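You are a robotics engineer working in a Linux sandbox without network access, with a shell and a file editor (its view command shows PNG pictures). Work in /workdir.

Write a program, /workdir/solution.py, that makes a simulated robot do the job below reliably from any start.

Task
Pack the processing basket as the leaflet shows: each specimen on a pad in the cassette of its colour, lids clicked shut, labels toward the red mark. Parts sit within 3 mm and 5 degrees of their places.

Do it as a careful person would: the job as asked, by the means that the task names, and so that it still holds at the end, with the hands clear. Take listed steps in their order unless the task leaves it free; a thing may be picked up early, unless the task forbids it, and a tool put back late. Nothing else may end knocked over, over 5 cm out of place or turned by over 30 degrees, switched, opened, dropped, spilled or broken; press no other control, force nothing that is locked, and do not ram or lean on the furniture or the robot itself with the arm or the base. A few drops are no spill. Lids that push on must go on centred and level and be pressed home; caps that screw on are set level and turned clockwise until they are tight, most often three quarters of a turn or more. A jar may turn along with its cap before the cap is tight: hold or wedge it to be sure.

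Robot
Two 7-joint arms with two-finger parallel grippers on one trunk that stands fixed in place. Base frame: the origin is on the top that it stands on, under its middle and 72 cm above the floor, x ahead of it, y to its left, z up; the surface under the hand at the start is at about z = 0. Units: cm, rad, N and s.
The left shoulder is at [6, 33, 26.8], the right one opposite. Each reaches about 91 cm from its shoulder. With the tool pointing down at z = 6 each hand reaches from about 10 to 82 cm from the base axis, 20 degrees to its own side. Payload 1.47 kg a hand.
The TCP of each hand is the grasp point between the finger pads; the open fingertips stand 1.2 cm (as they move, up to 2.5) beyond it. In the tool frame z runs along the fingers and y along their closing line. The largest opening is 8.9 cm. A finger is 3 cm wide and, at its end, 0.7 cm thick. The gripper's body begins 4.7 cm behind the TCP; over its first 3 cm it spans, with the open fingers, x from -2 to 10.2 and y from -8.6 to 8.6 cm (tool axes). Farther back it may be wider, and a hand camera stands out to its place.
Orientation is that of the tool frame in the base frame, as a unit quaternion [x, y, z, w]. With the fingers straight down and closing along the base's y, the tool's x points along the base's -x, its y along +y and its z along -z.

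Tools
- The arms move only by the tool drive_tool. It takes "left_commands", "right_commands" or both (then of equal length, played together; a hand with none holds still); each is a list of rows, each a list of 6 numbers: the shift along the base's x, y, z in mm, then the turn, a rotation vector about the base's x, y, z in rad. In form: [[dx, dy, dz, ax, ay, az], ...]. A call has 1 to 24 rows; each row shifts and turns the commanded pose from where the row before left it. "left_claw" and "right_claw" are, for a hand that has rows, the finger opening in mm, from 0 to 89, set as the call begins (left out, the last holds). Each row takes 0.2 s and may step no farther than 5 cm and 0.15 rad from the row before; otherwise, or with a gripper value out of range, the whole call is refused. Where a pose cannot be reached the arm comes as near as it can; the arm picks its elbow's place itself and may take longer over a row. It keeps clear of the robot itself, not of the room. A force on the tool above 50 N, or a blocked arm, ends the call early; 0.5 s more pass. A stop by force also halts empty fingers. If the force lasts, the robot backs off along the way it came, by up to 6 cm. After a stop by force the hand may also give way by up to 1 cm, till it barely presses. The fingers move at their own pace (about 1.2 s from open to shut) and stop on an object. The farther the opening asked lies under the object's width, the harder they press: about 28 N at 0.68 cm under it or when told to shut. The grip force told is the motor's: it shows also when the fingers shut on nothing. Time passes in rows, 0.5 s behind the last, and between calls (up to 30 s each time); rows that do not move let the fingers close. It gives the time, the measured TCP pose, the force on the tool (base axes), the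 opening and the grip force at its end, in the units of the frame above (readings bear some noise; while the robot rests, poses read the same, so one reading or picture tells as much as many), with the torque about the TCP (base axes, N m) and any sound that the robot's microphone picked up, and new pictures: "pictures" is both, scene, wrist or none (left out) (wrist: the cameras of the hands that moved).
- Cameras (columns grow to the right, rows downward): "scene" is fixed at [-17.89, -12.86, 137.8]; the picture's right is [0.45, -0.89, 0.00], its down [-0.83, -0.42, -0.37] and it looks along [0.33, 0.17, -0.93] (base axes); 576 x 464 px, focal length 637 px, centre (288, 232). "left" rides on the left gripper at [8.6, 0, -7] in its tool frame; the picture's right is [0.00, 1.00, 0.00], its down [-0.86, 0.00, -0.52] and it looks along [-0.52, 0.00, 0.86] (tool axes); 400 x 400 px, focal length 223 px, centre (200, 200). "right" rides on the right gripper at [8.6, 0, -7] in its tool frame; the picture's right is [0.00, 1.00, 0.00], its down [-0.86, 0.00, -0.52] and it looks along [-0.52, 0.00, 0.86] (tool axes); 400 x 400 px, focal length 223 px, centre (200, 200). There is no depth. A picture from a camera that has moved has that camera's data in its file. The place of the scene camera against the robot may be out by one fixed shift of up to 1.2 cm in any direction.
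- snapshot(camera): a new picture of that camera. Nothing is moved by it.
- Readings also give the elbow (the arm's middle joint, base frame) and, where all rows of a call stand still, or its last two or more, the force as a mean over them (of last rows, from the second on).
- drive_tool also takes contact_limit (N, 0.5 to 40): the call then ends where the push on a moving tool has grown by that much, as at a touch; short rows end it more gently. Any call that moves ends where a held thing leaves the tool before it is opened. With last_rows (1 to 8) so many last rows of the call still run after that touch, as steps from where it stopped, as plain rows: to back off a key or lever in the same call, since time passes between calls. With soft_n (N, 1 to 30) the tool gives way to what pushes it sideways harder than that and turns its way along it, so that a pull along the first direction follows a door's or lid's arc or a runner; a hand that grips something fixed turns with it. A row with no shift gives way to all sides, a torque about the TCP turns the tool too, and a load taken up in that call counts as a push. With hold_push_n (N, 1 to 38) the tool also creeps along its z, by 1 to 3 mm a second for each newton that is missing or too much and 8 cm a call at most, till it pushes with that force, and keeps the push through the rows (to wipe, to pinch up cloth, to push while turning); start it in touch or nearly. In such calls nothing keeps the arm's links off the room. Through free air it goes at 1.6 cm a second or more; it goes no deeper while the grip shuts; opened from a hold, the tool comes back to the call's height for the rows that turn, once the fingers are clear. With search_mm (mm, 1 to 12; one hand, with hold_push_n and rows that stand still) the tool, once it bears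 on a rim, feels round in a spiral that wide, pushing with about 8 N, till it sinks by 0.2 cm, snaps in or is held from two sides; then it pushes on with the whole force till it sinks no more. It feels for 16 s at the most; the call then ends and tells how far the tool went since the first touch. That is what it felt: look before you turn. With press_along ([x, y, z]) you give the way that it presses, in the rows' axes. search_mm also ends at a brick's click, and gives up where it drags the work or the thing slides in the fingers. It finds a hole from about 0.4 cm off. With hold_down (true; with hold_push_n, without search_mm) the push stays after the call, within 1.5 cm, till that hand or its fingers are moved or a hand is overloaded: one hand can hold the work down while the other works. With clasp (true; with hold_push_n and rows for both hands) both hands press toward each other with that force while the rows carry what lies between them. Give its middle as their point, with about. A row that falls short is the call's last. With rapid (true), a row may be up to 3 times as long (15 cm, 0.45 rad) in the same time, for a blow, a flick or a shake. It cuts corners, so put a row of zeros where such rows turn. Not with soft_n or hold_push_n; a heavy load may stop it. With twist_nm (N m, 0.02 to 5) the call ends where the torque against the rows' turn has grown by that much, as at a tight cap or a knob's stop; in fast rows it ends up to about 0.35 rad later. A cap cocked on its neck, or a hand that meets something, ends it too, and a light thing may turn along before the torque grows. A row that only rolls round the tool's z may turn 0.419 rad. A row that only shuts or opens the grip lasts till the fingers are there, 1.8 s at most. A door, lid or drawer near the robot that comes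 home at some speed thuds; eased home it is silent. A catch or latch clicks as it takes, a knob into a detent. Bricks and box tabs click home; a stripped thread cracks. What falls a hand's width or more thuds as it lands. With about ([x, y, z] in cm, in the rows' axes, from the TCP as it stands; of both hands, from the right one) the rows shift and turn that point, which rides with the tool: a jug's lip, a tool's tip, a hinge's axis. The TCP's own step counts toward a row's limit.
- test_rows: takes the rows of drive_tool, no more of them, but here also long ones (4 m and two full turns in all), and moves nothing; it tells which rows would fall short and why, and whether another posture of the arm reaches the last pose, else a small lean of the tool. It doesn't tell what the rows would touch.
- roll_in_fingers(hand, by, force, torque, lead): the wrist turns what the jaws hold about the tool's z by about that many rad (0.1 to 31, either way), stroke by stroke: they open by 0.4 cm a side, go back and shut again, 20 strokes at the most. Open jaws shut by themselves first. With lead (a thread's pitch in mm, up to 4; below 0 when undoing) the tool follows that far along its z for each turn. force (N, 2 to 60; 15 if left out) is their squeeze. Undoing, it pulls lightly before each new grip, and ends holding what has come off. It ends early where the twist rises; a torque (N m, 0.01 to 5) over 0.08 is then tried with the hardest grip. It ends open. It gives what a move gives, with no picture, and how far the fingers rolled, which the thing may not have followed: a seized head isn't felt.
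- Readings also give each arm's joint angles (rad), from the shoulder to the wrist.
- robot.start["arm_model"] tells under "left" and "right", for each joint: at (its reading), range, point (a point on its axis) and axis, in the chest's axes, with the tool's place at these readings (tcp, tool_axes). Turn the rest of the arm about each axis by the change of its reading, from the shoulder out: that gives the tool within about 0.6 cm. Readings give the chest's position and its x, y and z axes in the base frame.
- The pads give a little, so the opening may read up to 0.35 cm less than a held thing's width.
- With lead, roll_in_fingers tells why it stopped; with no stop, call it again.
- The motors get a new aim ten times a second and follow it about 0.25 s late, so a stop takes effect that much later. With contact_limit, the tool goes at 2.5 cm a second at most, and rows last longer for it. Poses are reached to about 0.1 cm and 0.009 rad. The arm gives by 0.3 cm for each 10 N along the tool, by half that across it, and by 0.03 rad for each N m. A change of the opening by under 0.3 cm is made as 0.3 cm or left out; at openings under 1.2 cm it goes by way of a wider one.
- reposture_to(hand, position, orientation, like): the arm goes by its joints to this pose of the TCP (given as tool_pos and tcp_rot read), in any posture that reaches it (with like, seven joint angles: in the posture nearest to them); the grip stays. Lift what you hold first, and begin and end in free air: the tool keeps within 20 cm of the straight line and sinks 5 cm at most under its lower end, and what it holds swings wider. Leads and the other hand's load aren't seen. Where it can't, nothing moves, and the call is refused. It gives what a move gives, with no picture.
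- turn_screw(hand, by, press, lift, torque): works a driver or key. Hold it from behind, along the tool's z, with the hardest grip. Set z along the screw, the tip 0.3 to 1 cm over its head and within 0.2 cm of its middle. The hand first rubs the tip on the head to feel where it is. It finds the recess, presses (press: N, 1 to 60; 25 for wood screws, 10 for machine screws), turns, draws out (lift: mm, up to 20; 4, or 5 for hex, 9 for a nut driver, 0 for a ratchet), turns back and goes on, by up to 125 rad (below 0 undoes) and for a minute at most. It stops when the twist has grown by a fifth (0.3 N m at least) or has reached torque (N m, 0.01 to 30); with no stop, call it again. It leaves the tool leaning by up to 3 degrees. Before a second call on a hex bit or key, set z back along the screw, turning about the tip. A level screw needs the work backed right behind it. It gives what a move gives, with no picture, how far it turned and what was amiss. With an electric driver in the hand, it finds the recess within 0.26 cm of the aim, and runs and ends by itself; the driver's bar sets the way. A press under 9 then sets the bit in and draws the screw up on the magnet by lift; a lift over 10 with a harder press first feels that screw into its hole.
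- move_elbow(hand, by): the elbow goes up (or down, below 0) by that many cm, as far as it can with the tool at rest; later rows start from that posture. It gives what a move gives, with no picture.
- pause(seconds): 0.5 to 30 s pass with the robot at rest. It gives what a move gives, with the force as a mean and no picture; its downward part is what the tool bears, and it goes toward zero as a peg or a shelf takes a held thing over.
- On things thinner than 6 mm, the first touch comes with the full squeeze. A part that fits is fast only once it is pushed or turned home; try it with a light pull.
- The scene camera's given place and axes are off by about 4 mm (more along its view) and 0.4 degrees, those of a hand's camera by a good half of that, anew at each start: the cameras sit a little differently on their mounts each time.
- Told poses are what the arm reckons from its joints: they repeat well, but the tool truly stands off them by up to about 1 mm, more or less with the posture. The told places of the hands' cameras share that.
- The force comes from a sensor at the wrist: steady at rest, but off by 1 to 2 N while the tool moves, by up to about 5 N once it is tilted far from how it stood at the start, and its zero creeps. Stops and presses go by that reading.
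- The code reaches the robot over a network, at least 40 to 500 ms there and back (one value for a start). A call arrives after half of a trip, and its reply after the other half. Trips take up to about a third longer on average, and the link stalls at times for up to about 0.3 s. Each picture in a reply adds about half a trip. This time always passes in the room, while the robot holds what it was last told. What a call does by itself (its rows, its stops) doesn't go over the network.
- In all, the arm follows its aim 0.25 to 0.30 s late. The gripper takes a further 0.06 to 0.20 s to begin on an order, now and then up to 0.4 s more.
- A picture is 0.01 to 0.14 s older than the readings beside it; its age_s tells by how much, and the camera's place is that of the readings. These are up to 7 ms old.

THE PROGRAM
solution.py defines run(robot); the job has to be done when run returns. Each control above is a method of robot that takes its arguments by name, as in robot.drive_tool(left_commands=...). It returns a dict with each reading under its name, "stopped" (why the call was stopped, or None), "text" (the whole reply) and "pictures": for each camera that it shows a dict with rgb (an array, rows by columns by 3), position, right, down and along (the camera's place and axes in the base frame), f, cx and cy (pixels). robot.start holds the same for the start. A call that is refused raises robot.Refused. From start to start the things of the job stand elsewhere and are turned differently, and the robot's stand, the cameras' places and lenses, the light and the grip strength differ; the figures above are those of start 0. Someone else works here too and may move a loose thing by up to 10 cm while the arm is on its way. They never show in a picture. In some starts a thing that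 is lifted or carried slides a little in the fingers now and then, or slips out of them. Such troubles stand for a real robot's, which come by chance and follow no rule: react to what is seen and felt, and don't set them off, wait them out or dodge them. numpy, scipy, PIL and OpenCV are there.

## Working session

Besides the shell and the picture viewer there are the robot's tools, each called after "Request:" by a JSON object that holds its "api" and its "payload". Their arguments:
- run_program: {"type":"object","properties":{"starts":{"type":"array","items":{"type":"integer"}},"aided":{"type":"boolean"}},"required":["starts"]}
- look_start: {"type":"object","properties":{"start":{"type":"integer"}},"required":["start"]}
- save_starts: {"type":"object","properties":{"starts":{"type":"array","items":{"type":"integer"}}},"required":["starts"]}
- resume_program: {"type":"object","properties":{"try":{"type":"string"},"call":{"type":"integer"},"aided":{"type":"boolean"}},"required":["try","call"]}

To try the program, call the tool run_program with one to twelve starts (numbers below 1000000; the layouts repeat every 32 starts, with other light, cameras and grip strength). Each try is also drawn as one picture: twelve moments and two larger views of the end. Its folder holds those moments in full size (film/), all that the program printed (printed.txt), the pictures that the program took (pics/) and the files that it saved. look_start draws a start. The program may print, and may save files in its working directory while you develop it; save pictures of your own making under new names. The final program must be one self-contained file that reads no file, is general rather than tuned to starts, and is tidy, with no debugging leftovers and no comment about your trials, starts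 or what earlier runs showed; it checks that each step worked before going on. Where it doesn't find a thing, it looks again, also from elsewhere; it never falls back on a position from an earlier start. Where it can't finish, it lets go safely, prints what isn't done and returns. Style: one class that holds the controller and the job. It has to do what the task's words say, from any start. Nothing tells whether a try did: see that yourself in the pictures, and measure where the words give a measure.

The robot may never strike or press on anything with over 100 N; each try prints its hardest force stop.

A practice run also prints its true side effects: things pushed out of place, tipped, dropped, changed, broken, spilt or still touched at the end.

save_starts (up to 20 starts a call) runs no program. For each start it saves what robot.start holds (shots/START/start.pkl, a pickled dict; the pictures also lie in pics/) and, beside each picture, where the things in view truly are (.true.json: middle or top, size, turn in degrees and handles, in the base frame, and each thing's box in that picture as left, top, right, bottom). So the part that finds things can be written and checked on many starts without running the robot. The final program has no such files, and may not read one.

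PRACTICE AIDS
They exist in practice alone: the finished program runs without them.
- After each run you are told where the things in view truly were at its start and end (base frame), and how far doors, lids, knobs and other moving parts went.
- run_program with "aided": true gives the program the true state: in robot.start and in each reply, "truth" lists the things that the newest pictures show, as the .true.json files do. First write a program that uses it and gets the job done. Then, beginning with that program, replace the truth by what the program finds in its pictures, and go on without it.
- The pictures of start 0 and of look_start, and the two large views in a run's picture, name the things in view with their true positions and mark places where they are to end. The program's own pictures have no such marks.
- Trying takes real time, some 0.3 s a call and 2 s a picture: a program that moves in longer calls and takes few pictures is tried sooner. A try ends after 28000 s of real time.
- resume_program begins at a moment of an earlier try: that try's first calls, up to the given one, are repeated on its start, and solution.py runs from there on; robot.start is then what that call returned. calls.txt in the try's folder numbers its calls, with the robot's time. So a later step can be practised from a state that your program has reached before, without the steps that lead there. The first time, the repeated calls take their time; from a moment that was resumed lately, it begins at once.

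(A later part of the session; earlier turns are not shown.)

Request:
{"api": "run_program", "payload": {"starts": [0,3,4,7,9,10,22,17,27,29], "aided": true}}

```text
start 0: the program ran to its end; ended at 3868 s after 2529 calls; force stops 0; side effects: none; picture: runs/015_start0/film.png
truly, at the start (base frame, cm): processing basket middle [27.5, 13.2, 3.9], turned -102.0 degrees; upper tier middle [43.1, 37.8, 1.7], turned -91.0 degrees; large cassette middle [32.9, 52.4, 1.3], turned -91.0 degrees; biopsy pad middle [20.7, -3.9, 1.3], turned -91.0 degrees; inked specimen middle [28.2, -20.0, 1.3], turned -91.0 degrees; large cassette middle [22.3, 33.1, 1.3], turned -91.0 degrees; biopsy pad middle [20.5, -11.9, 1.3], turned -91.0 degrees; inked specimen middle [28.5, -4.0, 1.3], turned -91.0 degrees; large cassette middle [24.4, 53.0, 1.3], turned -168.0 degrees; biopsy pad middle [20.4, -19.9, 1.3], turned -91.0 degrees; inked specimen middle [28.1, -28.0, 1.3], turned -91.0 degrees; large cassette middle [22.5, 42.6, 1.3], turned -91.0 degrees; biopsy pad middle [20.3, -27.9, 1.3], turned -91.0 degrees; inked specimen middle [28.3, -12.0, 1.3], turned -91.0 degrees; basket cover middle [32.8, 37.9, 1.8], turned -91.0 degrees; cassette lid middle [36.8, -4.1, 1.4], turned -91.0 degrees
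truly, at the end (base frame, cm): processing basket middle [27.5, 13.3, 3.9], turned -102.0 degrees; upper tier middle [27.6, 13.3, 5.2], turned -102.0 degrees; basket cover middle [27.6, 13.3, 7.9], turned -103.0 degrees; cassette tray middle [32.8, 42.4, 0.5], turned -91.0 degrees; towel middle [14.1, -59.3, 0.1], its own corners [[-6.1, -43.1, 0.1], [-6.9, -73.2, 0.2], [33.4, -74.7, 0.1], [34.2, -44.6, 0.1]], 100% lying open; specimen tray middle [28.8, -16.0, 0.6], turned -91.0 degrees
 -4.13 1.10 y-90.9 t0.0] -> [36.75 -4.13 1.07 y-90.8 t0.6] err [-0.05 -0.03 -0.03] yaw 0.2 tilt 0 7s
  v618 examine 16:lid [36.75 -4.13 1.10 y-90.8 t0.0] -> [36.77 -4.13 0.99 y-90.8 t0.1] err [-0.02 -0.03 -0.11] yaw 0.2 tilt 0 7s
  v621 examine 16:lid [36.77 -4.13 1.10 y-90.8 t0.0] -> [36.76 -4.13 1.06 y-90.9 t0.2] err [-0.04 -0.03 -0.04] yaw 0.1 tilt 0 10s
  v624 examine 16:lid [36.76 -4.13 1.10 y-90.9 t0.0] -> [36.75 -4.14 1.14 y-90.8 t0.7] err [-0.05 -0.04  0.04] yaw 0.2 tilt 0 12s
  v627 examine 16:lid [36.75 -4.14 1.10 y-90.8 t0.0] -> [36.77 -4.13 1.08 y-90.9 t0.1] err [-0.03 -0.03 -0.02] yaw 0.1 tilt 0 9s
  v630 examine 16:lid [36.77 -4.13 1.10 y-90.9 t0.0] -> [36.75 -4.14 1.09 y-90.9 t0.7] err [-0.05 -0.04 -0.01] yaw 0.1 tilt 0 10s
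  v633 examine 16:lid [36.75 -4.14 1.10 y-90.9 t0.0] -> [36.77 -4.12 1.08 y-90.9 t0.2] err [-0.03 -0.03 -0.02] yaw 0.1 tilt 0 9s
  v636 examine 16:lid [1.15 -9.66 1.10 y-25.0 t0.0] -> False False 57s
  v638 examine 16:lid [5.69 -13.42 1.10 y-25.0 t0.0] -> False False 165s
SETBACK #2249 v638 16:lid no hand reaches the lid
  v642 examine 16:lid [36.39 -28.10 1.10 y-91.0 t0.0] -> [36.07 -27.95 1.92 y-91.1 t6.1] err [ -0.7  -23.85   0.82] yaw -0.1 tilt 0 7s
  v645 examine 16:lid [36.07 -27.95 1.92 y-91.1 t6.1] -> [36.73 -28.36 0.11 y-91.2 t6.6] err [ -0.1  -24.25  -1.  ] yaw -0.2 tilt 0 8s
  v648 examine 16:lid [36.73 -28.36 0.11 y-91.2 t6.6] -> [36.39 -28.12 1.04 y-91.2 t0.4] err [ -0.41 -24.02  -0.06] yaw -0.2 tilt 0 9s
  v651 examine 16:lid [36.39 -28.12 1.10 y-91.2 t0.0] -> [36.72 -27.92 0.13 y-91.2 t6.7] err [ -0.11 -23.83  -0.98] yaw -0.2 tilt 0 11s
  v654 examine 16:lid [36.72 -27.92 0.13 y-91.2 t6.7] -> [36.07 -27.92 1.97 y-91.0 t6.6] err [ -0.7  -23.82   0.87] yaw 0.0 tilt 0 12s
  v657 examine 16:lid [36.07 -27.92 1.97 y-91.0 t6.6] -> [36.73 -28.36 0.15 y-91.2 t6.4] err [ -0.1  -24.25  -0.95] yaw -0.2 tilt 0 8s
  v660 examine 16:lid [36.73 -28.36 0.15 y-91.2 t6.4] -> [36.07 -27.93 1.98 y-91.1 t5.7] err [ -0.7  -23.84   0.88] yaw -0.1 tilt 0 7s
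  v663 examine 16:lid [36.07 -27.93 1.98 y-91.1 t5.7] -> [36.73 -28.35 0.12 y-91.2 t7.0] err [ -0.11 -24.25  -0.98] yaw -0.2 tilt 0 9s
  v666 examine 16:lid [36.73 -28.35 0.12 y-91.2 t7.0] -> [36.05 -28.32 2.00 y-91.0 t6.9] err [ -0.71 -24.22   0.9 ] yaw -0.0 tilt 0 9s
  lower 18:cover True 17 [-0.13 -0.1   0.03]
The basket is packed.
worst true: [('16:lid', [19.19, 12.06, -4.6, 11.0, 0.0]), ('7:lid', [19.09, 12.04, -2.1, 11.0, 0.0])]
calls 2426 refused 103 views 682 real 8160

start 3: the program ran to its end; ended at 358 s after 209 calls; force stops 0; side effects: none; picture: runs/015_start3/film.png
truly, at the start (base frame, cm): processing basket middle [24.8, 14.9, 3.9], turned -141.0 degrees; upper tier middle [38.2, 41.2, 1.7], turned -82.0 degrees; large cassette middle [25.9, 54.0, 1.3], turned -82.0 degrees; biopsy pad middle [24.1, -2.7, 1.3], turned -84.0 degrees; inked specimen middle [33.4, -17.8, 1.3], turned -84.0 degrees; large cassette middle [18.5, 33.3, 1.3], turned -82.0 degrees; biopsy pad middle [24.9, -10.6, 1.3], turned -84.0 degrees; inked specimen middle [31.8, -1.9, 1.3], turned -84.0 degrees; large cassette middle [15.7, 52.1, 1.3], turned -82.0 degrees; biopsy pad middle [25.7, -18.6, 1.3], turned -84.0 degrees; inked specimen middle [34.3, -25.8, 1.3], turned -84.0 degrees; large cassette middle [17.1, 42.7, 1.3], turned -82.0 degrees; biopsy pad middle [26.5, -26.6, 1.3], turned -84.0 degrees; inked specimen middle [32.6, -9.9, 1.3], turned -84.0 degrees; basket cover middle [28.0, 39.7, 1.8], turned -82.0 degrees; cassette lid middle [40.1, -1.1, 1.4], turned -84.0 degrees
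truly, at the end (base frame, cm): processing basket middle [24.8, 14.9, 3.9], turned -141.0 degrees; upper tier middle [38.2, 41.2, 1.7], turned -82.0 degrees; large cassette middle [28.0, 17.6, 2.7], turned -141.0 degrees; biopsy pad middle [24.1, -2.7, 1.3], turned -84.0 degrees; inked specimen middle [33.4, -17.8, 1.3], turned -84.0 degrees; large cassette middle [18.5, 33.3, 1.3], turned -82.0 degrees; biopsy pad middle [24.9, -10.6, 1.3], turned -84.0 degrees; inked specimen middle [31.8, -1.9, 1.3], turned -84.0 degrees; large cassette middle [15.7, 52.1, 1.3], turned -82.0 degrees; biopsy pad middle [25.7, -18.6, 1.3], turned -84.0 degrees; inked specimen middle [34.3, -25.8, 1.3], turned -84.0 degrees; large cassette middle [17.1, 42.7, 1.3], turned -82.0 degrees; biopsy pad middle [26.5, -26.6, 1.3], turned -84.0 degrees; inked specimen middle [32.6, -9.9, 1.3], turned -84.0 degrees; basket cover middle [28.0, 39.7, 1.8], turned -82.0 degrees; cassette lid middle [40.1, -1.1, 1.4], turned -84.0 degrees
SETBACK #83 v26 2:cassette the left hand was stopped on its way
SETBACK #100 v28 2:cassette the left hand was stopped on its way
SETBACK #117 v30 2:cassette the left hand was stopped on its way
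SETBACK #134 v32 2:cassette the left hand was stopped on its way
SETBACK #151 v34 2:cassette the left hand was stopped on its way
SETBACK #168 v36 2:cassette the left hand was stopped on its way
SETBACK #185 v38 2:cassette the left hand was stopped on its way
SETBACK #202 v40 2:cassette the left hand was stopped on its way
Stopped, as the left hand was stopped on its way. Not packed: green cassette, teal pad, teal pad, yellow specimen, green specimen, lid, lid, tier, blue cassette, orange cassette, teal pad, teal pad, blue specimen, orange specimen, lid, lid, cover
worst true: [('1:cassette', [-0.09, -0.08, 0.05, 0.0, 0.0])]
calls 209 refused 0 views 40 real 697

start 4: the program ran to its end; ended at 5793 s after 3099 calls; force stops 0; side effects: pressed on wall south with the arm or base; picture: runs/015_start4/film.png
truly, at the start (base frame, cm): processing basket middle [19.1, -3.0, 3.9], turned 71.0 degrees; upper tier middle [44.7, 24.1, 1.7], turned -92.0 degrees; large cassette middle [34.7, 38.8, 1.3], turned -92.0 degrees; biopsy pad middle [21.4, -20.5, 1.3], turned -92.0 degrees; inked specimen middle [28.6, -36.8, 1.3], turned -92.0 degrees; large cassette middle [23.9, 19.6, 1.3], turned -92.0 degrees; biopsy pad middle [21.1, -28.5, 1.3], turned -92.0 degrees; inked specimen middle [29.2, -20.8, 1.3], turned -92.0 degrees; large cassette middle [24.4, 38.6, 1.3], turned -92.0 degrees; biopsy pad middle [20.8, -36.5, 1.3], turned -92.0 degrees; inked specimen middle [28.2, -44.8, 1.3], turned -92.0 degrees; large cassette middle [24.9, 32.0, 1.3], turned -91.0 degrees; biopsy pad middle [20.5, -44.5, 1.3], turned -92.0 degrees; inked specimen middle [28.9, -28.8, 1.3], turned -92.0 degrees; basket cover middle [34.5, 24.3, 1.8], turned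 -92.0 degrees; cassette lid middle [37.5, -21.1, 1.4], turned -92.0 degrees
truly, at the end (base frame, cm): processing basket middle [19.1, -3.0, 3.9], turned 71.0 degrees; upper tier middle [19.1, -3.0, 5.2], turned -107.0 degrees; large cassette middle [17.8, -6.9, 5.2], turned 73.0 degrees; large cassette middle [20.3, 0.9, 5.2], turned 72.0 degrees; biopsy pad middle [19.5, 1.1, 4.8], turned 72.0 degrees; inked specimen middle [19.5, 1.2, 5.4], turned 73.0 degrees; basket cover middle [34.5, 24.3, 1.8], turned -92.0 degrees; cassette lid middle [28.2, -4.0, 0.3], turned 140.0 degrees; cassette lid middle [17.2, -6.7, 6.1], turned 72.0 degrees; specimen tray middle [29.2, -32.8, 0.6], turned -92.0 degrees; cassette tray middle [34.5, 28.8, 0.5], turned -92.0 degrees
s
  close_on failed #2881 17:lid (120/120)
  close_on failed #2890 17:lid (120/120)
  close_on failed #2899 17:lid (120/120)
  hover #2902 17:lid left (0, 1) cost 4.0 [27.11 -5.32 13.00 y50.8 t0.0] [ 1.   0.   0.1  2.3 -0.   0.8 -1.2]
  v890 examine 17:lid [28.19 -4.01 0.00 y-39.2 t0.0] -> [28.22 -3.98 -0.10 y-39.2 t0.2] err [ 0.02  0.02 -0.1 ] yaw 0.8 tilt 0 7s
  hover #2909 17:lid left (0, 1) cost 4.0 [27.15 -5.30 13.00 y50.8 t0.0] [ 1.   0.   0.1  2.3 -0.   0.8 -1.2]
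  v893 examine 17:lid [28.22 -3.98 0.00 y-39.2 t0.0] -> [28.20 -4.01 -0.02 y-39.2 t0.2] err [ 0.   -0.01 -0.02] yaw 0.8 tilt 0 8s
  hover #2916 17:lid left (0, 1) cost 4.0 [27.13 -5.33 13.00 y50.8 t0.0] [ 1.   0.   0.1  2.3 -0.   0.8 -1.2]
  v896 examine 17:lid [28.20 -4.01 0.00 y-39.2 t0.0] -> [28.22 -4.00 -0.02 y-39.2 t0.1] err [ 0.02 -0.   -0.02] yaw 0.8 tilt 0 7s
  hover #2923 17:lid left (0, 1) cost 4.0 [27.14 -5.32 13.00 y50.8 t0.0] [ 1.   0.   0.1  2.3 -0.   0.8 -1.2]
  v899 examine 17:lid [28.22 -4.00 0.00 y-39.2 t0.0] -> [28.21 -4.00 -0.02 y-39.2 t0.2] err [ 0.01  0.01 -0.02] yaw 0.8 tilt 0 8s
  hover #2930 17:lid left (0, 1) cost 4.0 [27.14 -5.31 13.00 y50.8 t0.0] [ 0.9  0.   0.1  2.3 -0.   0.8 -1.2]
  v902 examine 17:lid [28.21 -4.00 0.00 y-39.2 t0.0] -> [28.22 -4.00 -0.03 y-39.2 t0.2] err [ 0.02  0.01 -0.03] yaw 0.8 tilt 0 8s
  hover #2937 17:lid left (0, 1) cost 4.0 [27.14 -5.31 13.00 y50.8 t0.0] [ 1.   0.   0.1  2.3 -0.   0.8 -1.2]
  v905 examine 17:lid [28.22 -4.00 0.00 y-39.2 t0.0] -> [28.23 -3.99 -0.03 y-39.2 t0.1] err [ 0.03  0.01 -0.03] yaw 0.8 tilt 0 8s
  hover #2944 17:lid left (0, 1) cost 4.0 [27.15 -5.31 13.00 y50.8 t0.0] [ 1.   0.   0.1  2.3 -0.   0.8 -1.2]
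  v908 examine 17:lid [28.23 -3.99 0.00 y-39.2 t0.0] -> [28.21 -4.02 -0.05 y-39.2 t0.3] err [ 0.01 -0.02 -0.05] yaw 0.8 tilt 0 8s
  v912 examine 17:lid [15.63 50.75 1.10 y-23.2 t0.0] -> False False 57s
  v915 examine 17:lid [16.08 22.56 1.10 y-155.2 t0.0] -> False False 193s
  v918 examine 17:lid [33.35 24.20 1.10 y-5.2 t0.0] -> False False 39s
  v921 examine 17:lid [33.78 18.68 1.10 y-179.2 t0.0] -> False False 39s
  v924 examine 17:lid [11.66 54.20 1.10 y-23.2 t0.0] -> False False 38s
SETBACK #3049 v925 17:lid no hand reaches the lid
SETBACK #3054 v925 17:lid the left hand was stopped on its way
Stopped, as the left hand was stopped on its way. Not packed: lid, cover
worst true: [('7:lid', [-7.02, -23.94, -2.1, 17.0, 0.0]), ('13:pad', [-0.09, -0.01, 0.03, 0.0, 180.0])]
calls 3059 refused 40 views 925 real 12712

start 7: the program ran to its end; ended at 809 s after 506 calls; force stops 1, the hardest at 64 N; side effects: none; picture: runs/015_start7/film.png
truly, at the start (base frame, cm): processing basket middle [23.6, 6.6, 3.9], turned -105.0 degrees; upper tier middle [42.7, 33.2, 1.7], turned -90.0 degrees; large cassette middle [32.2, 47.7, 1.3], turned -90.0 degrees; biopsy pad middle [20.9, -11.1, 1.3], turned -90.0 degrees; inked specimen middle [28.8, -27.0, 1.3], turned -90.0 degrees; large cassette middle [22.0, 28.2, 1.3], turned -90.0 degrees; biopsy pad middle [21.0, -19.1, 1.3], turned -90.0 degrees; inked specimen middle [28.7, -11.0, 1.3], turned -90.0 degrees; large cassette middle [21.9, 47.2, 1.3], turned -90.0 degrees; biopsy pad middle [21.0, -27.1, 1.3], turned -90.0 degrees; inked specimen middle [28.8, -35.0, 1.3], turned -90.0 degrees; large cassette middle [21.9, 37.7, 1.3], turned -90.0 degrees; biopsy pad middle [21.0, -35.1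, 1.3], turned -90.0 degrees; inked specimen middle [28.8, -19.0, 1.3], turned -90.0 degrees; basket cover middle [32.4, 33.2, 1.8], turned -90.0 degrees; cassette lid middle [37.0, -11.0, 1.4], turned -90.0 degrees
truly, at the end (base frame, cm): processing basket middle [23.6, 6.6, 3.9], turned -105.0 degrees; upper tier middle [42.7, 33.2, 1.7], turned -90.0 degrees; large cassette middle [24.6, 10.5, 2.7], turned -105.0 degrees; biopsy pad middle [20.9, -11.1, 1.3], turned -90.0 degrees; inked specimen middle [28.8, -27.0, 1.3], turned -90.0 degrees; large cassette middle [22.5, 2.6, 2.7], turned -105.0 degrees; biopsy pad middle [25.2, 10.3, 2.3], turned 76.0 degrees; inked specimen middle [28.7, -11.0, 1.3], turned -90.0 degrees; large cassette middle [21.9, 47.2, 1.3], turned -90.0 degrees; biopsy pad middle [21.0, -27.1, 1.3], turned -90.0 degrees; inked specimen middle [28.8, -35.0, 1.3], turned -90.0 degrees; biopsy pad middle [35.8, 12.7, 0.2], turned 144.0 degrees; inked specimen middle [28.8, -19.0, 1.3], turned -90.0 degrees; basket cover middle [32.4, 33.2, 1.8], turned -90.0 degrees; cassette lid middle [37.0, -11.0, 1.4], turned -90.0 degrees; cassette lid middle [37.1, -19.0, 1.4], turned -90.0 degrees
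SETBACK #120 v26 3:pad the pad left the fingers
  v29 examine 3:pad [25.27 10.34 0.40 y75.3 t0.0] -> [25.19 10.23 2.08 y-104.3 t0.6] err [-0.01 -0.07 -0.02] yaw 0.7 tilt 0 7s
  close_on failed #144 3:pad (49/59)
  close_on failed #153 3:pad (44/46)
  close_on failed #162 3:pad (43/43)
  hover #165 3:pad left (0, 1) cost 4.0 [23.48 10.62 13.00 y-13.6 t0.0] [ 0.9 -0.5  0.   2.8  0.   0.8 -2.5]
  close_on failed #171 3:pad (41/41)
  hover #174 3:pad left (0, -1) cost 4.0 [26.71 9.86 13.00 y-13.2 t0.0] [ 0.8 -0.4 -0.   2.7 -0.   0.8 -2.5]
SETBACK #176 v38 3:pad the left hand was stopped on its way
SETBACK #244 v60 3:pad the basket was not found standing still
  set aside #252 3:pad [49.79 -29.70 0.20 y0.3 t0.0]
SETBACK #323 v88 3:pad the basket was not found standing still
  set aside #331 3:pad [51.50 -28.52 0.20 y45.3 t0.0]
SETBACK #398 v116 3:pad the basket was not found standing still
SETBACK #401 v117 3:pad the pad left the fingers
SETBACK #430 v126 3:pad the pad left the fingers
  close_on failed #442 3:pad (76/88)
  close_on failed #451 3:pad (79/88)
  close_on failed #460 3:pad (85/88)
  hover #463 3:pad left (0, 1) cost 4.0 [30.02 -3.81 13.00 y9.6 t0.0] [ 0.9  0.   0.1  2.3  0.   0.8 -2. ]
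  close_on failed #469 3:pad (85/88)
  hover #472 3:pad left (0, -1) cost 4.0 [33.35 -3.23 13.00 y9.6 t0.0] [ 0.9  0.1  0.   2.2 -0.   0.8 -2. ]
  close_on failed #478 3:pad (88/88)
  hover #481 3:pad left (1, 0) cost 4.5 [31.70 -3.55 13.00 y-80.5 t0.0] [ 1.   0.1 -0.   2.3  0.   0.8  2.7]
Stopped, as the pad left the fingers. Not packed: teal pad, teal pad, yellow specimen, green specimen, lid, lid, tier, blue cassette, orange cassette, teal pad, teal pad, blue specimen, orange specimen, lid, lid, cover
worst true: [('1:cassette', [0.07, -0.04, 0.05, 0.0, 0.0]), ('2:cassette', [0.05, -0.03, 0.05, 0.0, 0.0])]
calls 492 refused 14 views 139 real 1994

start 9: the program ran to its end; ended at 3580 s after 2175 calls; force stops 3, the hardest at 57 N; side effects: none; picture: runs/015_start9/film.png
truly, at the start (base frame, cm): processing basket middle [18.8, -5.0, 3.9], turned 75.0 degrees; upper tier middle [47.2, 12.7, 1.7], turned -101.0 degrees; large cassette middle [45.9, 28.2, 1.3], turned -1.0 degrees; biopsy pad middle [19.0, -24.9, 1.3], turned -102.0 degrees; inked specimen middle [23.3, -42.1, 1.3], turned -102.0 degrees; large cassette middle [25.9, 11.6, 1.3], turned -101.0 degrees; biopsy pad middle [17.3, -32.7, 1.3], turned -102.0 degrees; inked specimen middle [26.6, -26.5, 1.3], turned -102.0 degrees; large cassette middle [29.4, 30.3, 1.3], turned -101.0 degrees; biopsy pad middle [15.7, -40.5, 1.3], turned -102.0 degrees; inked specimen middle [21.6, -50.0, 1.3], turned -102.0 degrees; large cassette middle [27.7, 20.9, 1.3], turned -101.0 degrees; biopsy pad middle [14.0, -48.4, 1.3], turned -102.0 degrees; inked specimen middle [25.0, -34.3, 1.3], turned -102.0 degrees; basket cover middle [37.1, 14.6, 1.8], turned -101.0 degrees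; cassette lid middle [34.7, -28.2, 1.4], turned -102.0 degrees
truly, at the end (base frame, cm): processing basket middle [18.8, -5.0, 3.9], turned 75.0 degrees; upper tier middle [18.9, -4.9, 5.2], turned 75.0 degrees; basket cover middle [18.9, -4.9, 7.9], turned -105.0 degrees; specimen tray middle [24.6, -38.3, 0.6], turned -102.0 degrees; cassette tray middle [37.8, 19.0, 0.5], turned -101.0 degrees; basket leaflet middle [59.2, -22.3, 13.3], turned -99.0 degrees
.3] err [-0.05 -0.06  0.02] yaw 0.2 tilt 0 15s
  v542 examine 17:lid [33.05 -36.06 1.10 y-101.8 t0.0] -> [33.05 -36.08 1.05 y-101.8 t0.2] err [-0.04 -0.07 -0.05] yaw 0.2 tilt 0 18s
  v545 examine 17:lid [33.05 -36.08 1.10 y-101.8 t0.0] -> [33.08 -36.08 0.96 y-101.9 t0.5] err [-0.03 -0.08 -0.14] yaw 0.1 tilt 0 20s
  v548 examine 17:lid [33.08 -36.08 1.10 y-101.9 t0.0] -> [33.04 -36.07 1.12 y-101.9 t0.3] err [-0.06 -0.07  0.02] yaw 0.1 tilt 0 18s
  v551 examine 17:lid [33.04 -36.07 1.10 y-101.9 t0.0] -> [33.03 -36.06 1.12 y-101.9 t0.5] err [-0.07 -0.06  0.02] yaw 0.1 tilt 0 21s
  v554 examine 17:lid [33.03 -36.06 1.10 y-101.9 t0.0] -> [33.02 -36.08 1.14 y-101.9 t0.2] err [-0.08 -0.08  0.04] yaw 0.1 tilt 0 15s
  v557 examine 17:lid [33.02 -36.08 1.10 y-101.9 t0.0] -> [33.04 -36.06 1.08 y-101.9 t0.5] err [-0.06 -0.06 -0.02] yaw 0.1 tilt 0 17s
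  v560 examine 17:lid [33.04 -36.06 1.10 y-101.9 t0.0] -> [32.70 -36.21 1.97 y-102.0 t5.4] err [-0.37 -0.22  0.87] yaw -0.0 tilt 0 18s
  v563 examine 17:lid [32.70 -36.21 1.97 y-102.0 t5.4] -> [33.33 -36.32 0.20 y-101.8 t6.3] err [ 0.2  -0.31 -0.91] yaw 0.2 tilt 0 20s
  v566 examine 17:lid [20.76 -26.83 1.10 y-176.8 t0.0] -> False False 160s
  v569 examine 17:lid [12.28 -5.49 1.10 y-104.8 t0.0] -> False False 69s
  v573 examine 17:lid [33.07 -36.05 1.10 y-101.8 t0.0] -> [33.05 -36.06 1.08 y-101.8 t0.4] err [-0.05 -0.06 -0.02] yaw 0.2 tilt 0 19s
  v576 examine 17:lid [33.05 -36.06 1.10 y-101.8 t0.0] -> [33.41 -35.94 0.16 y-101.8 t6.0] err [ 0.28  0.06 -0.94] yaw 0.2 tilt 0 18s
  v579 examine 17:lid [33.41 -35.94 0.16 y-101.8 t6.0] -> [33.02 -36.07 1.15 y-101.8 t0.9] err [-0.07 -0.07  0.05] yaw 0.2 tilt 0 22s
  v582 examine 17:lid [33.02 -36.07 1.10 y-101.8 t0.0] -> [33.02 -36.04 1.09 y-101.8 t1.1] err [-0.07 -0.04 -0.01] yaw 0.2 tilt 0 17s
  v585 examine 17:lid [33.02 -36.04 1.10 y-101.8 t0.0] -> [33.08 -36.08 1.02 y-101.8 t0.3] err [-0.02 -0.08 -0.08] yaw 0.2 tilt 0 18s
  v588 examine 17:lid [33.08 -36.08 1.10 y-101.8 t0.0] -> [33.05 -36.07 1.09 y-101.9 t0.4] err [-0.05 -0.07 -0.01] yaw 0.1 tilt 0 17s
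  v591 examine 17:lid [33.05 -36.07 1.10 y-101.9 t0.0] -> [33.06 -36.08 1.05 y-101.8 t0.6] err [-0.05 -0.08 -0.05] yaw 0.2 tilt 0 19s
  v594 examine 17:lid [33.06 -36.08 1.10 y-101.8 t0.0] -> [32.76 -35.79 2.02 y-101.8 t6.7] err [-0.31  0.2   0.92] yaw 0.2 tilt 0 17s
The basket is packed.
worst true: [('8:lid', [-8.11, 0.03, 0.0, 0.0, 0.0]), ('17:lid', [0.21, -0.12, 0.2, 0.0, 0.0])]
calls 2121 refused 54 views 605 real 7755

start 10: the program ran to its end; ended at 3606 s after 2343 calls; force stops 0; side effects: none; picture: runs/015_start10/film.png
truly, at the start (base frame, cm): processing basket middle [29.3, 0.5, 3.9], turned 133.0 degrees; upper tier middle [43.6, 23.3, 1.7], turned -91.0 degrees; large cassette middle [33.4, 38.0, 1.3], turned -91.0 degrees; biopsy pad middle [21.2, -18.1, 1.3], turned -90.0 degrees; inked specimen middle [29.0, -34.1, 1.3], turned -90.0 degrees; large cassette middle [22.9, 18.7, 1.3], turned -91.0 degrees; biopsy pad middle [21.2, -26.1, 1.3], turned -90.0 degrees; inked specimen middle [29.0, -18.1, 1.3], turned -90.0 degrees; large cassette middle [23.1, 37.7, 1.3], turned -91.0 degrees; biopsy pad middle [21.2, -34.1, 1.3], turned -90.0 degrees; inked specimen middle [28.9, -42.1, 1.3], turned -90.0 degrees; large cassette middle [23.0, 28.2, 1.3], turned -91.0 degrees; biopsy pad middle [21.1, -42.1, 1.3], turned -90.0 degrees; inked specimen middle [29.0, -26.1, 1.3], turned -90.0 degrees; basket cover middle [33.3, 23.5, 1.8], turned -91.0 degrees; cassette lid middle [37.3, -18.1, 1.4], turned -90.0 degrees
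truly, at the end (base frame, cm): processing basket middle [29.3, 0.5, 3.9], turned 133.0 degrees; upper tier middle [29.3, 0.6, 5.2], turned 133.0 degrees; basket cover middle [29.3, 0.5, 7.9], turned 133.0 degrees; specimen tray middle [29.5, -30.1, 0.6], turned -90.0 degrees; cassette tray middle [33.3, 28.0, 0.5], turned -91.0 degrees; towel middle [14.8, -73.7, 0.1], its own corners [[-5.4, -57.6, 0.1], [-6.1, -87.7, 0.2], [34.2, -89.2, 0.1], [34.9, -59.1, 0.1]], 100% lying open
.4 t0.9] err [  5.66 -31.22  -2.08] yaw -43.4 tilt 0 10s
  v644 examine 17:lid [37.26 -34.12 1.10 y-90.4 t0.0] -> [37.19 -34.13 1.00 y-90.5 t0.8] err [  5.6  -31.23  -2.2 ] yaw -43.5 tilt 0 8s
  v647 examine 17:lid [37.19 -34.13 1.10 y-90.5 t0.0] -> [37.23 -34.11 1.09 y-90.4 t0.4] err [  5.63 -31.22  -2.11] yaw -43.4 tilt 0 7s
  v650 examine 17:lid [37.23 -34.11 1.10 y-90.4 t0.0] -> [37.16 -34.12 0.97 y-90.5 t1.2] err [  5.56 -31.22  -2.23] yaw -43.5 tilt 0 9s
  v653 examine 17:lid [37.16 -34.12 1.10 y-90.5 t0.0] -> [37.18 -34.14 0.99 y-90.4 t0.6] err [  5.59 -31.24  -2.21] yaw -43.4 tilt 0 7s
  v656 examine 17:lid [37.18 -34.14 1.10 y-90.4 t0.0] -> [37.20 -34.13 0.95 y-90.5 t0.6] err [  5.61 -31.24  -2.25] yaw -43.5 tilt 0 7s
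  v659 examine 17:lid [6.24 -12.95 1.10 y-27.4 t0.0] -> False False 60s
SETBACK #2151 v659 17:lid no hand reaches the lid
  v662 examine 17:lid [33.65 -7.65 1.10 y-138.4 t0.0] -> False False 69s
  v666 examine 17:lid [37.13 -34.12 1.10 y-90.4 t0.0] -> [37.22 -34.13 1.06 y-90.5 t0.2] err [  5.62 -31.23  -2.14] yaw -43.5 tilt 0 8s
  v669 examine 17:lid [37.22 -34.13 1.10 y-90.5 t0.0] -> [37.21 -34.12 1.03 y-90.4 t0.1] err [  5.61 -31.22  -2.17] yaw -43.4 tilt 0 7s
  v672 examine 17:lid [37.21 -34.12 1.10 y-90.4 t0.0] -> [37.19 -34.12 0.98 y-90.4 t0.7] err [  5.6  -31.22  -2.22] yaw -43.4 tilt 0 8s
  v675 examine 17:lid [37.19 -34.12 1.10 y-90.4 t0.0] -> [37.16 -34.13 0.95 y-90.5 t1.2] err [  5.57 -31.23  -2.25] yaw -43.5 tilt 0 7s
  v678 examine 17:lid [37.16 -34.13 1.10 y-90.5 t0.0] -> [37.21 -34.13 0.96 y-90.4 t0.3] err [  5.6  -31.23  -2.24] yaw -43.4 tilt 0 8s
  v681 examine 17:lid [37.21 -34.13 1.10 y-90.4 t0.0] -> [37.18 -34.13 0.93 y-90.5 t1.0] err [  5.59 -31.23  -2.27] yaw -43.5 tilt 0 7s
  v684 examine 17:lid [37.18 -34.13 1.10 y-90.5 t0.0] -> [37.20 -34.12 0.98 y-90.5 t0.5] err [  5.6  -31.22  -2.22] yaw -43.5 tilt 0 7s
  v687 examine 17:lid [37.20 -34.12 1.10 y-90.5 t0.0] -> [37.22 -34.15 1.09 y-90.4 t0.2] err [  5.62 -31.25  -2.11] yaw -43.4 tilt 0 7s
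  v690 examine 17:lid [37.22 -34.15 1.10 y-90.4 t0.0] -> [37.19 -34.13 0.86 y-90.5 t0.7] err [  5.6  -31.24  -2.34] yaw -43.5 tilt 0 7s
  v693 examine 17:lid [37.19 -34.13 1.10 y-90.5 t0.0] -> [37.22 -34.14 1.08 y-90.5 t0.2] err [  5.62 -31.24  -2.12] yaw -43.5 tilt 0 8s
  lower 18:cover True 17 [-0.01 -0.13  0.15]
The basket is packed.
worst true: [('17:lid', [-8.16, -0.01, -2.5, 0.0, 0.0]), ('8:lid', [-8.16, -0.01, 0.0, 0.0, 0.0])]
calls 2305 refused 38 views 705 real 8289

start 22: the program ran to its end; ended at 5459 s after 3592 calls; force stops 0; side effects: none; picture: runs/015_start22/film.png
truly, at the start (base frame, cm): processing basket middle [18.9, -8.9, 3.9], turned -129.0 degrees; upper tier middle [46.1, 11.2, 1.7], turned -97.0 degrees; large cassette middle [37.6, 26.9, 1.3], turned -97.0 degrees; biopsy pad middle [19.2, -27.0, 1.3], turned -101.0 degrees; inked specimen middle [23.9, -44.1, 1.3], turned -101.0 degrees; large cassette middle [25.0, 8.8, 1.3], turned -97.0 degrees; biopsy pad middle [17.7, -34.8, 1.3], turned -101.0 degrees; inked specimen middle [26.9, -28.4, 1.3], turned -101.0 degrees; large cassette middle [27.3, 27.6, 1.3], turned -97.0 degrees; biopsy pad middle [16.2, -42.7, 1.3], turned -101.0 degrees; inked specimen middle [22.4, -52.0, 1.3], turned -101.0 degrees; large cassette middle [26.1, 18.2, 1.3], turned -97.0 degrees; biopsy pad middle [14.7, -50.5, 1.3], turned -101.0 degrees; inked specimen middle [25.4, -36.3, 1.3], turned -101.0 degrees; basket cover middle [35.9, 12.4, 1.8], turned -97.0 degrees; cassette lid middle [35.0, -30.0, 1.4], turned -101.0 degrees
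truly, at the end (base frame, cm): processing basket middle [18.9, -8.9, 3.9], turned -129.0 degrees; upper tier middle [18.9, -8.8, 5.2], turned -129.0 degrees; basket cover middle [18.9, -9.0, 7.9], turned -129.0 degrees; specimen tray middle [25.1, -40.3, 0.6], turned -101.0 degrees; cassette tray middle [36.3, 16.9, 0.5], turned -97.0 degrees
7:lid [35.42 -30.24 0.12 y-100.9 t6.3] -> [35.40 -30.22 0.17 y-100.9 t6.9] err [ 0.36 -0.21 -0.93] yaw 0.1 tilt 0 7s
  v931 examine 17:lid [35.40 -30.22 0.17 y-100.9 t6.9] -> [35.12 -29.97 1.02 y-100.8 t0.1] err [ 0.12  0.03 -0.08] yaw 0.2 tilt 0 6s
  v934 examine 17:lid [35.12 -29.97 1.10 y-100.8 t0.0] -> [35.38 -30.21 0.17 y-100.8 t5.9] err [ 0.35 -0.2  -0.93] yaw 0.2 tilt 0 6s
  v937 examine 17:lid [35.38 -30.21 0.17 y-100.8 t5.9] -> [35.12 -29.97 1.04 y-100.9 t0.3] err [ 0.12  0.03 -0.06] yaw 0.1 tilt 0 6s
  v940 examine 17:lid [35.12 -29.97 1.10 y-100.9 t0.0] -> [35.12 -29.96 1.05 y-100.8 t0.4] err [ 0.12  0.04 -0.05] yaw 0.2 tilt 0 7s
  v943 examine 17:lid [17.90 -2.76 1.10 y-127.8 t0.0] -> False False 39s
  v946 examine 17:lid [31.39 -51.82 1.10 y-13.8 t0.0] -> False False 36s
  v950 examine 17:lid [36.91 -30.27 1.23 y-100.4 t6.1] -> [35.12 -29.96 1.06 y-100.9 t0.4] err [ 0.11  0.04 -0.04] yaw 0.1 tilt 0 6s
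  v953 examine 17:lid [35.12 -29.96 1.10 y-100.9 t0.0] -> [34.75 -30.09 1.97 y-100.9 t6.1] err [-0.21 -0.09  0.87] yaw 0.1 tilt 0 7s
  v956 examine 17:lid [34.75 -30.09 1.97 y-100.9 t6.1] -> [34.75 -30.11 1.92 y-100.8 t4.8] err [-0.22 -0.11  0.82] yaw 0.2 tilt 0 6s
  v959 examine 17:lid [34.75 -30.11 1.92 y-100.8 t4.8] -> [34.75 -30.10 1.95 y-100.9 t5.3] err [-0.23 -0.11  0.84] yaw 0.1 tilt 0 6s
  v962 examine 17:lid [34.75 -30.10 1.95 y-100.9 t5.3] -> [34.82 -29.72 1.97 y-100.7 t5.6] err [-0.15  0.27  0.87] yaw 0.3 tilt 0 6s
  v965 examine 17:lid [34.82 -29.72 1.97 y-100.7 t5.6] -> [34.80 -29.70 2.00 y-100.8 t6.0] err [-0.17  0.3   0.89] yaw 0.2 tilt 0 6s
  v968 examine 17:lid [34.80 -29.70 2.00 y-100.8 t6.0] -> [35.47 -29.84 0.16 y-100.8 t5.2] err [ 0.44  0.16 -0.94] yaw 0.2 tilt 0 6s
  v971 examine 17:lid [35.47 -29.84 0.16 y-100.8 t5.2] -> [34.82 -29.68 2.00 y-100.7 t6.6] err [-0.14  0.31  0.9 ] yaw 0.3 tilt 0 6s
  v974 examine 17:lid [34.82 -29.68 2.00 y-100.7 t6.6] -> [34.77 -30.07 1.90 y-100.9 t4.6] err [-0.21 -0.07  0.8 ] yaw 0.1 tilt 0 7s
  v977 examine 17:lid [18.86 -40.21 1.10 y-88.8 t0.0] -> False False 130s
  v981 examine 17:lid [35.13 -29.96 1.10 y-100.8 t0.0] -> [35.45 -29.81 0.13 y-100.8 t5.9] err [ 0.42  0.19 -0.97] yaw 0.2 tilt 0 6s
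  v984 examine 17:lid [35.45 -29.81 0.13 y-100.8 t5.9] -> [34.83 -29.67 1.94 y-100.8 t6.7] err [-0.14  0.32  0.83] yaw 0.2 tilt 0 6s
The basket is packed.
worst true: [('16:lid', [-0.17, 0.01, 0.2, 1.0, 0.0]), ('14:specimen', [-0.23, 0.09, 0.08, 1.0, 0.0])]
calls 3498 refused 94 views 995 real 11402

start 17: the program ran to its end; ended at 5188 s after 3389 calls; force stops 0; side effects: none; picture: runs/015_start17/film.png
truly, at the start (base frame, cm): processing basket middle [24.7, 3.5, 3.9], turned -171.0 degrees; upper tier middle [41.6, 27.0, 1.7], turned -91.0 degrees; large cassette middle [36.5, 41.9, 1.3], turned 92.0 degrees; biopsy pad middle [19.4, -14.7, 1.3], turned -91.0 degrees; inked specimen middle [27.0, -30.8, 1.3], turned -91.0 degrees; large cassette middle [20.9, 22.3, 1.3], turned -91.0 degrees; biopsy pad middle [19.3, -22.7, 1.3], turned -91.0 degrees; inked specimen middle [27.2, -14.8, 1.3], turned -91.0 degrees; large cassette middle [21.1, 41.3, 1.3], turned -91.0 degrees; biopsy pad middle [19.2, -30.7, 1.3], turned -91.0 degrees; inked specimen middle [26.9, -38.8, 1.3], turned -91.0 degrees; large cassette middle [21.0, 31.8, 1.3], turned -91.0 degrees; biopsy pad middle [19.1, -38.7, 1.3], turned -91.0 degrees; inked specimen middle [27.1, -22.8, 1.3], turned -91.0 degrees; basket cover middle [31.3, 27.2, 1.8], turned -91.0 degrees; cassette lid middle [35.5, -14.9, 1.4], turned -91.0 degrees
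truly, at the end (base frame, cm): processing basket middle [24.7, 3.5, 3.9], turned -171.0 degrees; upper tier middle [41.6, 27.0, 1.7], turned -91.0 degrees; large cassette middle [28.8, 4.1, 2.7], turned -171.0 degrees; large cassette middle [20.7, 2.8, 2.7], turned -171.0 degrees; biopsy pad middle [19.3, -22.7, 1.3], turned -91.0 degrees; inked specimen middle [20.7, 2.2, 2.8], turned -171.0 degrees; large cassette middle [21.1, 41.3, 1.3], turned -91.0 degrees; biopsy pad middle [20.8, 2.2, 2.3], turned 10.0 degrees; inked specimen middle [26.9, -38.8, 1.3], turned -91.0 degrees; large cassette middle [21.0, 31.8, 1.3], turned -91.0 degrees; biopsy pad middle [19.1, -38.7, 1.3], turned -91.0 degrees; inked specimen middle [27.1, -22.8, 1.3], turned -91.0 degrees; basket cover middle [31.3, 27.2, 1.8], turned -91.0 degrees; cassette lid middle [28.9, 3.5, 3.5], turned -171.0 degrees; cassette lid middle [35.5, -23.1, 1.4], turned -91.0 degrees; cassette lid middle [35.3, -30.9, 1.4], turned -91.0 degrees
rr [  5.97 -27.47  -1.48] yaw 12.2 tilt 0 7s
  v1073 examine 8:lid [34.87 -23.96 1.72 y-158.8 t0.0] -> [34.88 -23.97 1.73 y-158.8 t0.5] err [  5.98 -27.47  -1.47] yaw 12.2 tilt 0 7s
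  v1076 examine 8:lid [34.88 -23.97 1.73 y-158.8 t0.0] -> [35.38 -30.91 1.07 y-90.5 t0.5] err [  6.47 -34.41  -2.13] yaw 80.5 tilt 0 7s
  v1080 examine 8:lid [34.88 -24.00 1.63 y-158.8 t0.0] -> [34.87 -23.98 1.72 y-158.8 t0.2] err [  5.97 -27.48  -1.48] yaw 12.2 tilt 0 8s
  v1083 examine 8:lid [34.87 -23.98 1.72 y-158.8 t0.0] -> [34.88 -23.99 1.66 y-158.9 t0.1] err [  5.98 -27.49  -1.54] yaw 12.1 tilt 0 8s
  v1086 examine 8:lid [34.88 -23.99 1.66 y-158.9 t0.0] -> [35.39 -30.94 1.02 y-90.4 t0.3] err [  6.49 -34.44  -2.18] yaw 80.6 tilt 0 8s
  v1090 examine 8:lid [34.88 -23.96 1.65 y-158.9 t0.0] -> [34.88 -24.01 1.65 y-158.8 t0.1] err [  5.98 -27.51  -1.55] yaw 12.2 tilt 0 6s
  v1093 examine 8:lid [34.90 -23.94 1.10 y-159.5 t0.0] -> [34.87 -23.96 1.74 y-158.8 t0.4] err [  5.97 -27.46  -1.46] yaw 12.2 tilt 0 8s
  v1096 examine 8:lid [34.87 -23.96 1.74 y-158.8 t0.0] -> [34.90 -23.99 1.67 y-158.8 t0.2] err [  5.99 -27.49  -1.53] yaw 12.2 tilt 0 8s
  v1099 examine 8:lid [34.90 -23.99 1.67 y-158.8 t0.0] -> [34.90 -23.99 1.68 y-158.8 t0.1] err [  6.   -27.49  -1.52] yaw 12.2 tilt 0 7s
  v1102 examine 8:lid [34.90 -23.99 1.68 y-158.8 t0.0] -> [35.36 -30.88 1.14 y-90.5 t0.1] err [  6.46 -34.38  -2.06] yaw 80.5 tilt 0 8s
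  v1106 examine 8:lid [34.88 -23.99 1.66 y-158.9 t0.0] -> [35.37 -30.87 1.14 y-90.6 t0.3] err [  6.47 -34.37  -2.06] yaw 80.4 tilt 0 7s
  v1110 examine 8:lid [34.87 -23.98 1.67 y-158.8 t0.0] -> [34.89 -23.96 1.73 y-158.8 t0.6] err [  5.99 -27.46  -1.47] yaw 12.2 tilt 0 7s
  v1113 examine 8:lid [34.89 -23.96 1.73 y-158.8 t0.0] -> [34.86 -23.94 1.79 y-158.9 t1.1] err [  5.96 -27.44  -1.41] yaw 12.1 tilt 0 7s
  v1116 examine 8:lid [34.86 -23.94 1.79 y-158.9 t0.0] -> [35.39 -30.91 1.07 y-90.5 t0.1] err [  6.49 -34.41  -2.13] yaw 80.5 tilt 0 7s
  hover #3301 8:lid right (0, -1) cost 4.6 [2.33 -47.77 14.00 y113.5 t11.5] [-1.7 -0.3  0.1  2.6  3.  -0.9  2.7]
  v1119 examine 8:lid [1.04 -44.80 1.10 y-156.5 t0.0] -> False False 149s
SETBACK #3332 v1119 8:lid no hand reaches the lid
Stopped, as no hand reaches the lid. Not packed: lid, tier, blue cassette, orange cassette, teal pad, teal pad, blue specimen, orange specimen, lid, lid, cover
worst true: [('1:cassette', [-0.03, 0.15, 0.05, 0.0, 0.0]), ('7:lid', [-0.03, 0.11, 0.1, 0.0, 0.0])]
calls 3334 refused 55 views 1119 real 10298

start 27: the program ran to its end; ended at 1024 s after 738 calls; force stops 0; side effects: none; picture: runs/015_start27/film.png
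truly, at the start (base frame, cm): processing basket middle [31.8, 6.2, 3.9], turned -162.0 degrees; upper tier middle [42.7, 28.4, 1.7], turned -87.0 degrees; large cassette middle [31.5, 42.3, 1.3], turned -87.0 degrees; biopsy pad middle [23.3, -14.3, 1.3], turned -87.0 degrees; inked specimen middle [32.0, -29.8, 1.3], turned -87.0 degrees; large cassette middle [22.4, 22.2, 1.3], turned -87.0 degrees; biopsy pad middle [23.8, -22.2, 1.3], turned -87.0 degrees; inked specimen middle [31.1, -13.8, 1.3], turned -87.0 degrees; large cassette middle [21.3, 41.2, 1.3], turned -87.0 degrees; biopsy pad middle [24.2, -30.2, 1.3], turned -87.0 degrees; inked specimen middle [32.5, -37.8, 1.3], turned -87.0 degrees; large cassette middle [23.0, 33.1, 1.3], turned -164.0 degrees; biopsy pad middle [24.7, -38.2, 1.3], turned -87.0 degrees; inked specimen middle [31.6, -21.8, 1.3], turned -87.0 degrees; basket cover middle [32.5, 27.8, 1.8], turned -87.0 degrees; cassette lid middle [39.4, -13.3, 1.4], turned -87.0 degrees
truly, at the end (base frame, cm): processing basket middle [31.8, 6.2, 3.9], turned -162.0 degrees; upper tier middle [31.9, 6.3, 5.2], turned -162.0 degrees; basket cover middle [31.9, 6.2, 7.9], turned -162.0 degrees; cassette tray middle [32.1, 32.3, 0.5], turned -87.0 degrees; specimen tray middle [32.3, -25.7, 0.6], turned -87.0 degrees; towel middle [21.1, -70.5, 0.1], its own corners [[-0.2, -55.9, 0.1], [1.2, -86.0, 0.2], [41.5, -84.5, 0.1], [40.0, -54.4, 0.1]], 100% lying open
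  v45 hold 5:specimen [0.28 -0.00 -0.18 y0.1 t7.7] err [0.01 0.05 0.18] yaw 0.4 tilt 1 (15/20)
  lower 9:tier True 15 [-0.08 -0.03  0.19]
  v113 examine 16:lid [39.83 -21.32 1.10 y-86.7 t0.0] -> [40.29 -29.28 1.10 y-86.8 t0.7] err [ 12.19 -33.58  -2.1 ] yaw 74.2 tilt 0 10s
  v117 examine 16:lid [39.84 -21.31 1.10 y-86.7 t0.0] -> [39.99 -29.13 1.96 y-87.0 t4.4] err [ 11.91 -33.44  -1.24] yaw 74.0 tilt 0 8s
  v125 examine 17:lid [39.36 -13.33 1.10 y-86.7 t0.0] -> [39.85 -21.31 1.06 y-86.6 t0.5] err [ 11.75 -25.61  -2.14] yaw 74.4 tilt 0 6s
  v128 examine 17:lid [39.85 -21.31 1.10 y-86.6 t0.0] -> [40.17 -21.07 0.12 y-86.8 t7.1] err [ 12.03 -25.38  -3.08] yaw 74.2 tilt 0 6s
  v131 examine 17:lid [40.17 -21.07 0.12 y-86.8 t7.1] -> [39.55 -21.52 1.97 y-86.9 t6.2] err [ 11.48 -25.81  -1.23] yaw 74.1 tilt 0 7s
The basket is packed.
worst true: [('7:lid', [2.9, 20.24, -2.1, 75.0, 0.0]), ('16:lid', [8.21, 0.01, -2.5, 1.0, 0.0])]
calls 717 refused 21 views 142 real 2261

start 29: the program ran to its end; ended at 497 s after 378 calls; force stops 0; side effects: none; picture: runs/015_start29/film.png
truly, at the start (base frame, cm): processing basket middle [23.7, 2.2, 3.9], turned 113.0 degrees; upper tier middle [44.7, 26.8, 1.7], turned -87.0 degrees; large cassette middle [33.4, 40.7, 1.3], turned -87.0 degrees; biopsy pad middle [25.8, -15.3, 1.3], turned -86.0 degrees; inked specimen middle [34.7, -30.8, 1.3], turned -86.0 degrees; large cassette middle [24.3, 20.6, 1.3], turned -87.0 degrees; biopsy pad middle [26.3, -23.3, 1.3], turned -86.0 degrees; inked specimen middle [33.6, -14.8, 1.3], turned -86.0 degrees; large cassette middle [23.2, 39.5, 1.3], turned -87.0 degrees; biopsy pad middle [26.9, -31.3, 1.3], turned -86.0 degrees; inked specimen middle [35.2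, -38.8, 1.3], turned -86.0 degrees; large cassette middle [23.8, 28.7, 1.3], turned 128.0 degrees; biopsy pad middle [27.4, -39.3, 1.3], turned -86.0 degrees; inked specimen middle [34.1, -22.8, 1.3], turned -86.0 degrees; basket cover middle [34.4, 26.2, 1.8], turned -87.0 degrees; cassette lid middle [41.9, -14.3, 1.4], turned -86.0 degrees
truly, at the end (base frame, cm): processing basket middle [23.7, 2.2, 3.9], turned 113.0 degrees; upper tier middle [23.8, 2.2, 5.2], turned 113.0 degrees; biopsy pad middle [26.3, -23.3, 1.3], turned -86.0 degrees; large cassette middle [71.3, 32.8, 0.9], turned 120.0 degrees; inked specimen middle [35.2, -38.8, 1.3], turned -86.0 degrees; large cassette middle [23.8, 28.7, 1.3], turned 128.0 degrees; biopsy pad middle [27.4, -39.3, 1.3], turned -86.0 degrees; inked specimen middle [34.1, -22.8, 1.3], turned -86.0 degrees; basket cover middle [34.4, 26.2, 1.8], turned -87.0 degrees; cassette lid middle [42.4, -22.2, 1.4], turned -86.0 degrees; cassette lid middle [42.9, -30.2, 1.4], turned -86.0 degrees; cassette tray middle [34.0, 30.7, 0.5], turned -87.0 degrees; specimen tray middle [34.9, -26.7, 0.6], turned -86.0 degrees; towel middle [23.9, -71.1, 0.1], its own corners [[2.4, -56.7, 0.1], [4.2, -86.7, 0.2], [44.4, -84.9, 0.1], [42.7, -54.8, 0.1]], 100% lying open
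SETBACK #65 v18 2:cassette the cassette left the fingers
  lower 9:tier True 25 [0.06 0.09 0.22]
SETBACK #338 v66 10:cassette the cassette left the fingers
  v69 examine 10:cassette [49.06 30.86 0.40 y-88.2 t0.0] -> False False 13s
Stopped, as no cassette was found that could be taken. Not packed: blue cassette, orange cassette, teal pad, teal pad, blue specimen, orange specimen, lid, lid, cover
worst true: [('8:lid', [-8.21, -0.1, 0.0, 0.0, 0.0]), ('6:specimen', [-0.0, -0.22, -0.02, 0.0, 0.0])]
calls 376 refused 2 views 79 real 1176
```

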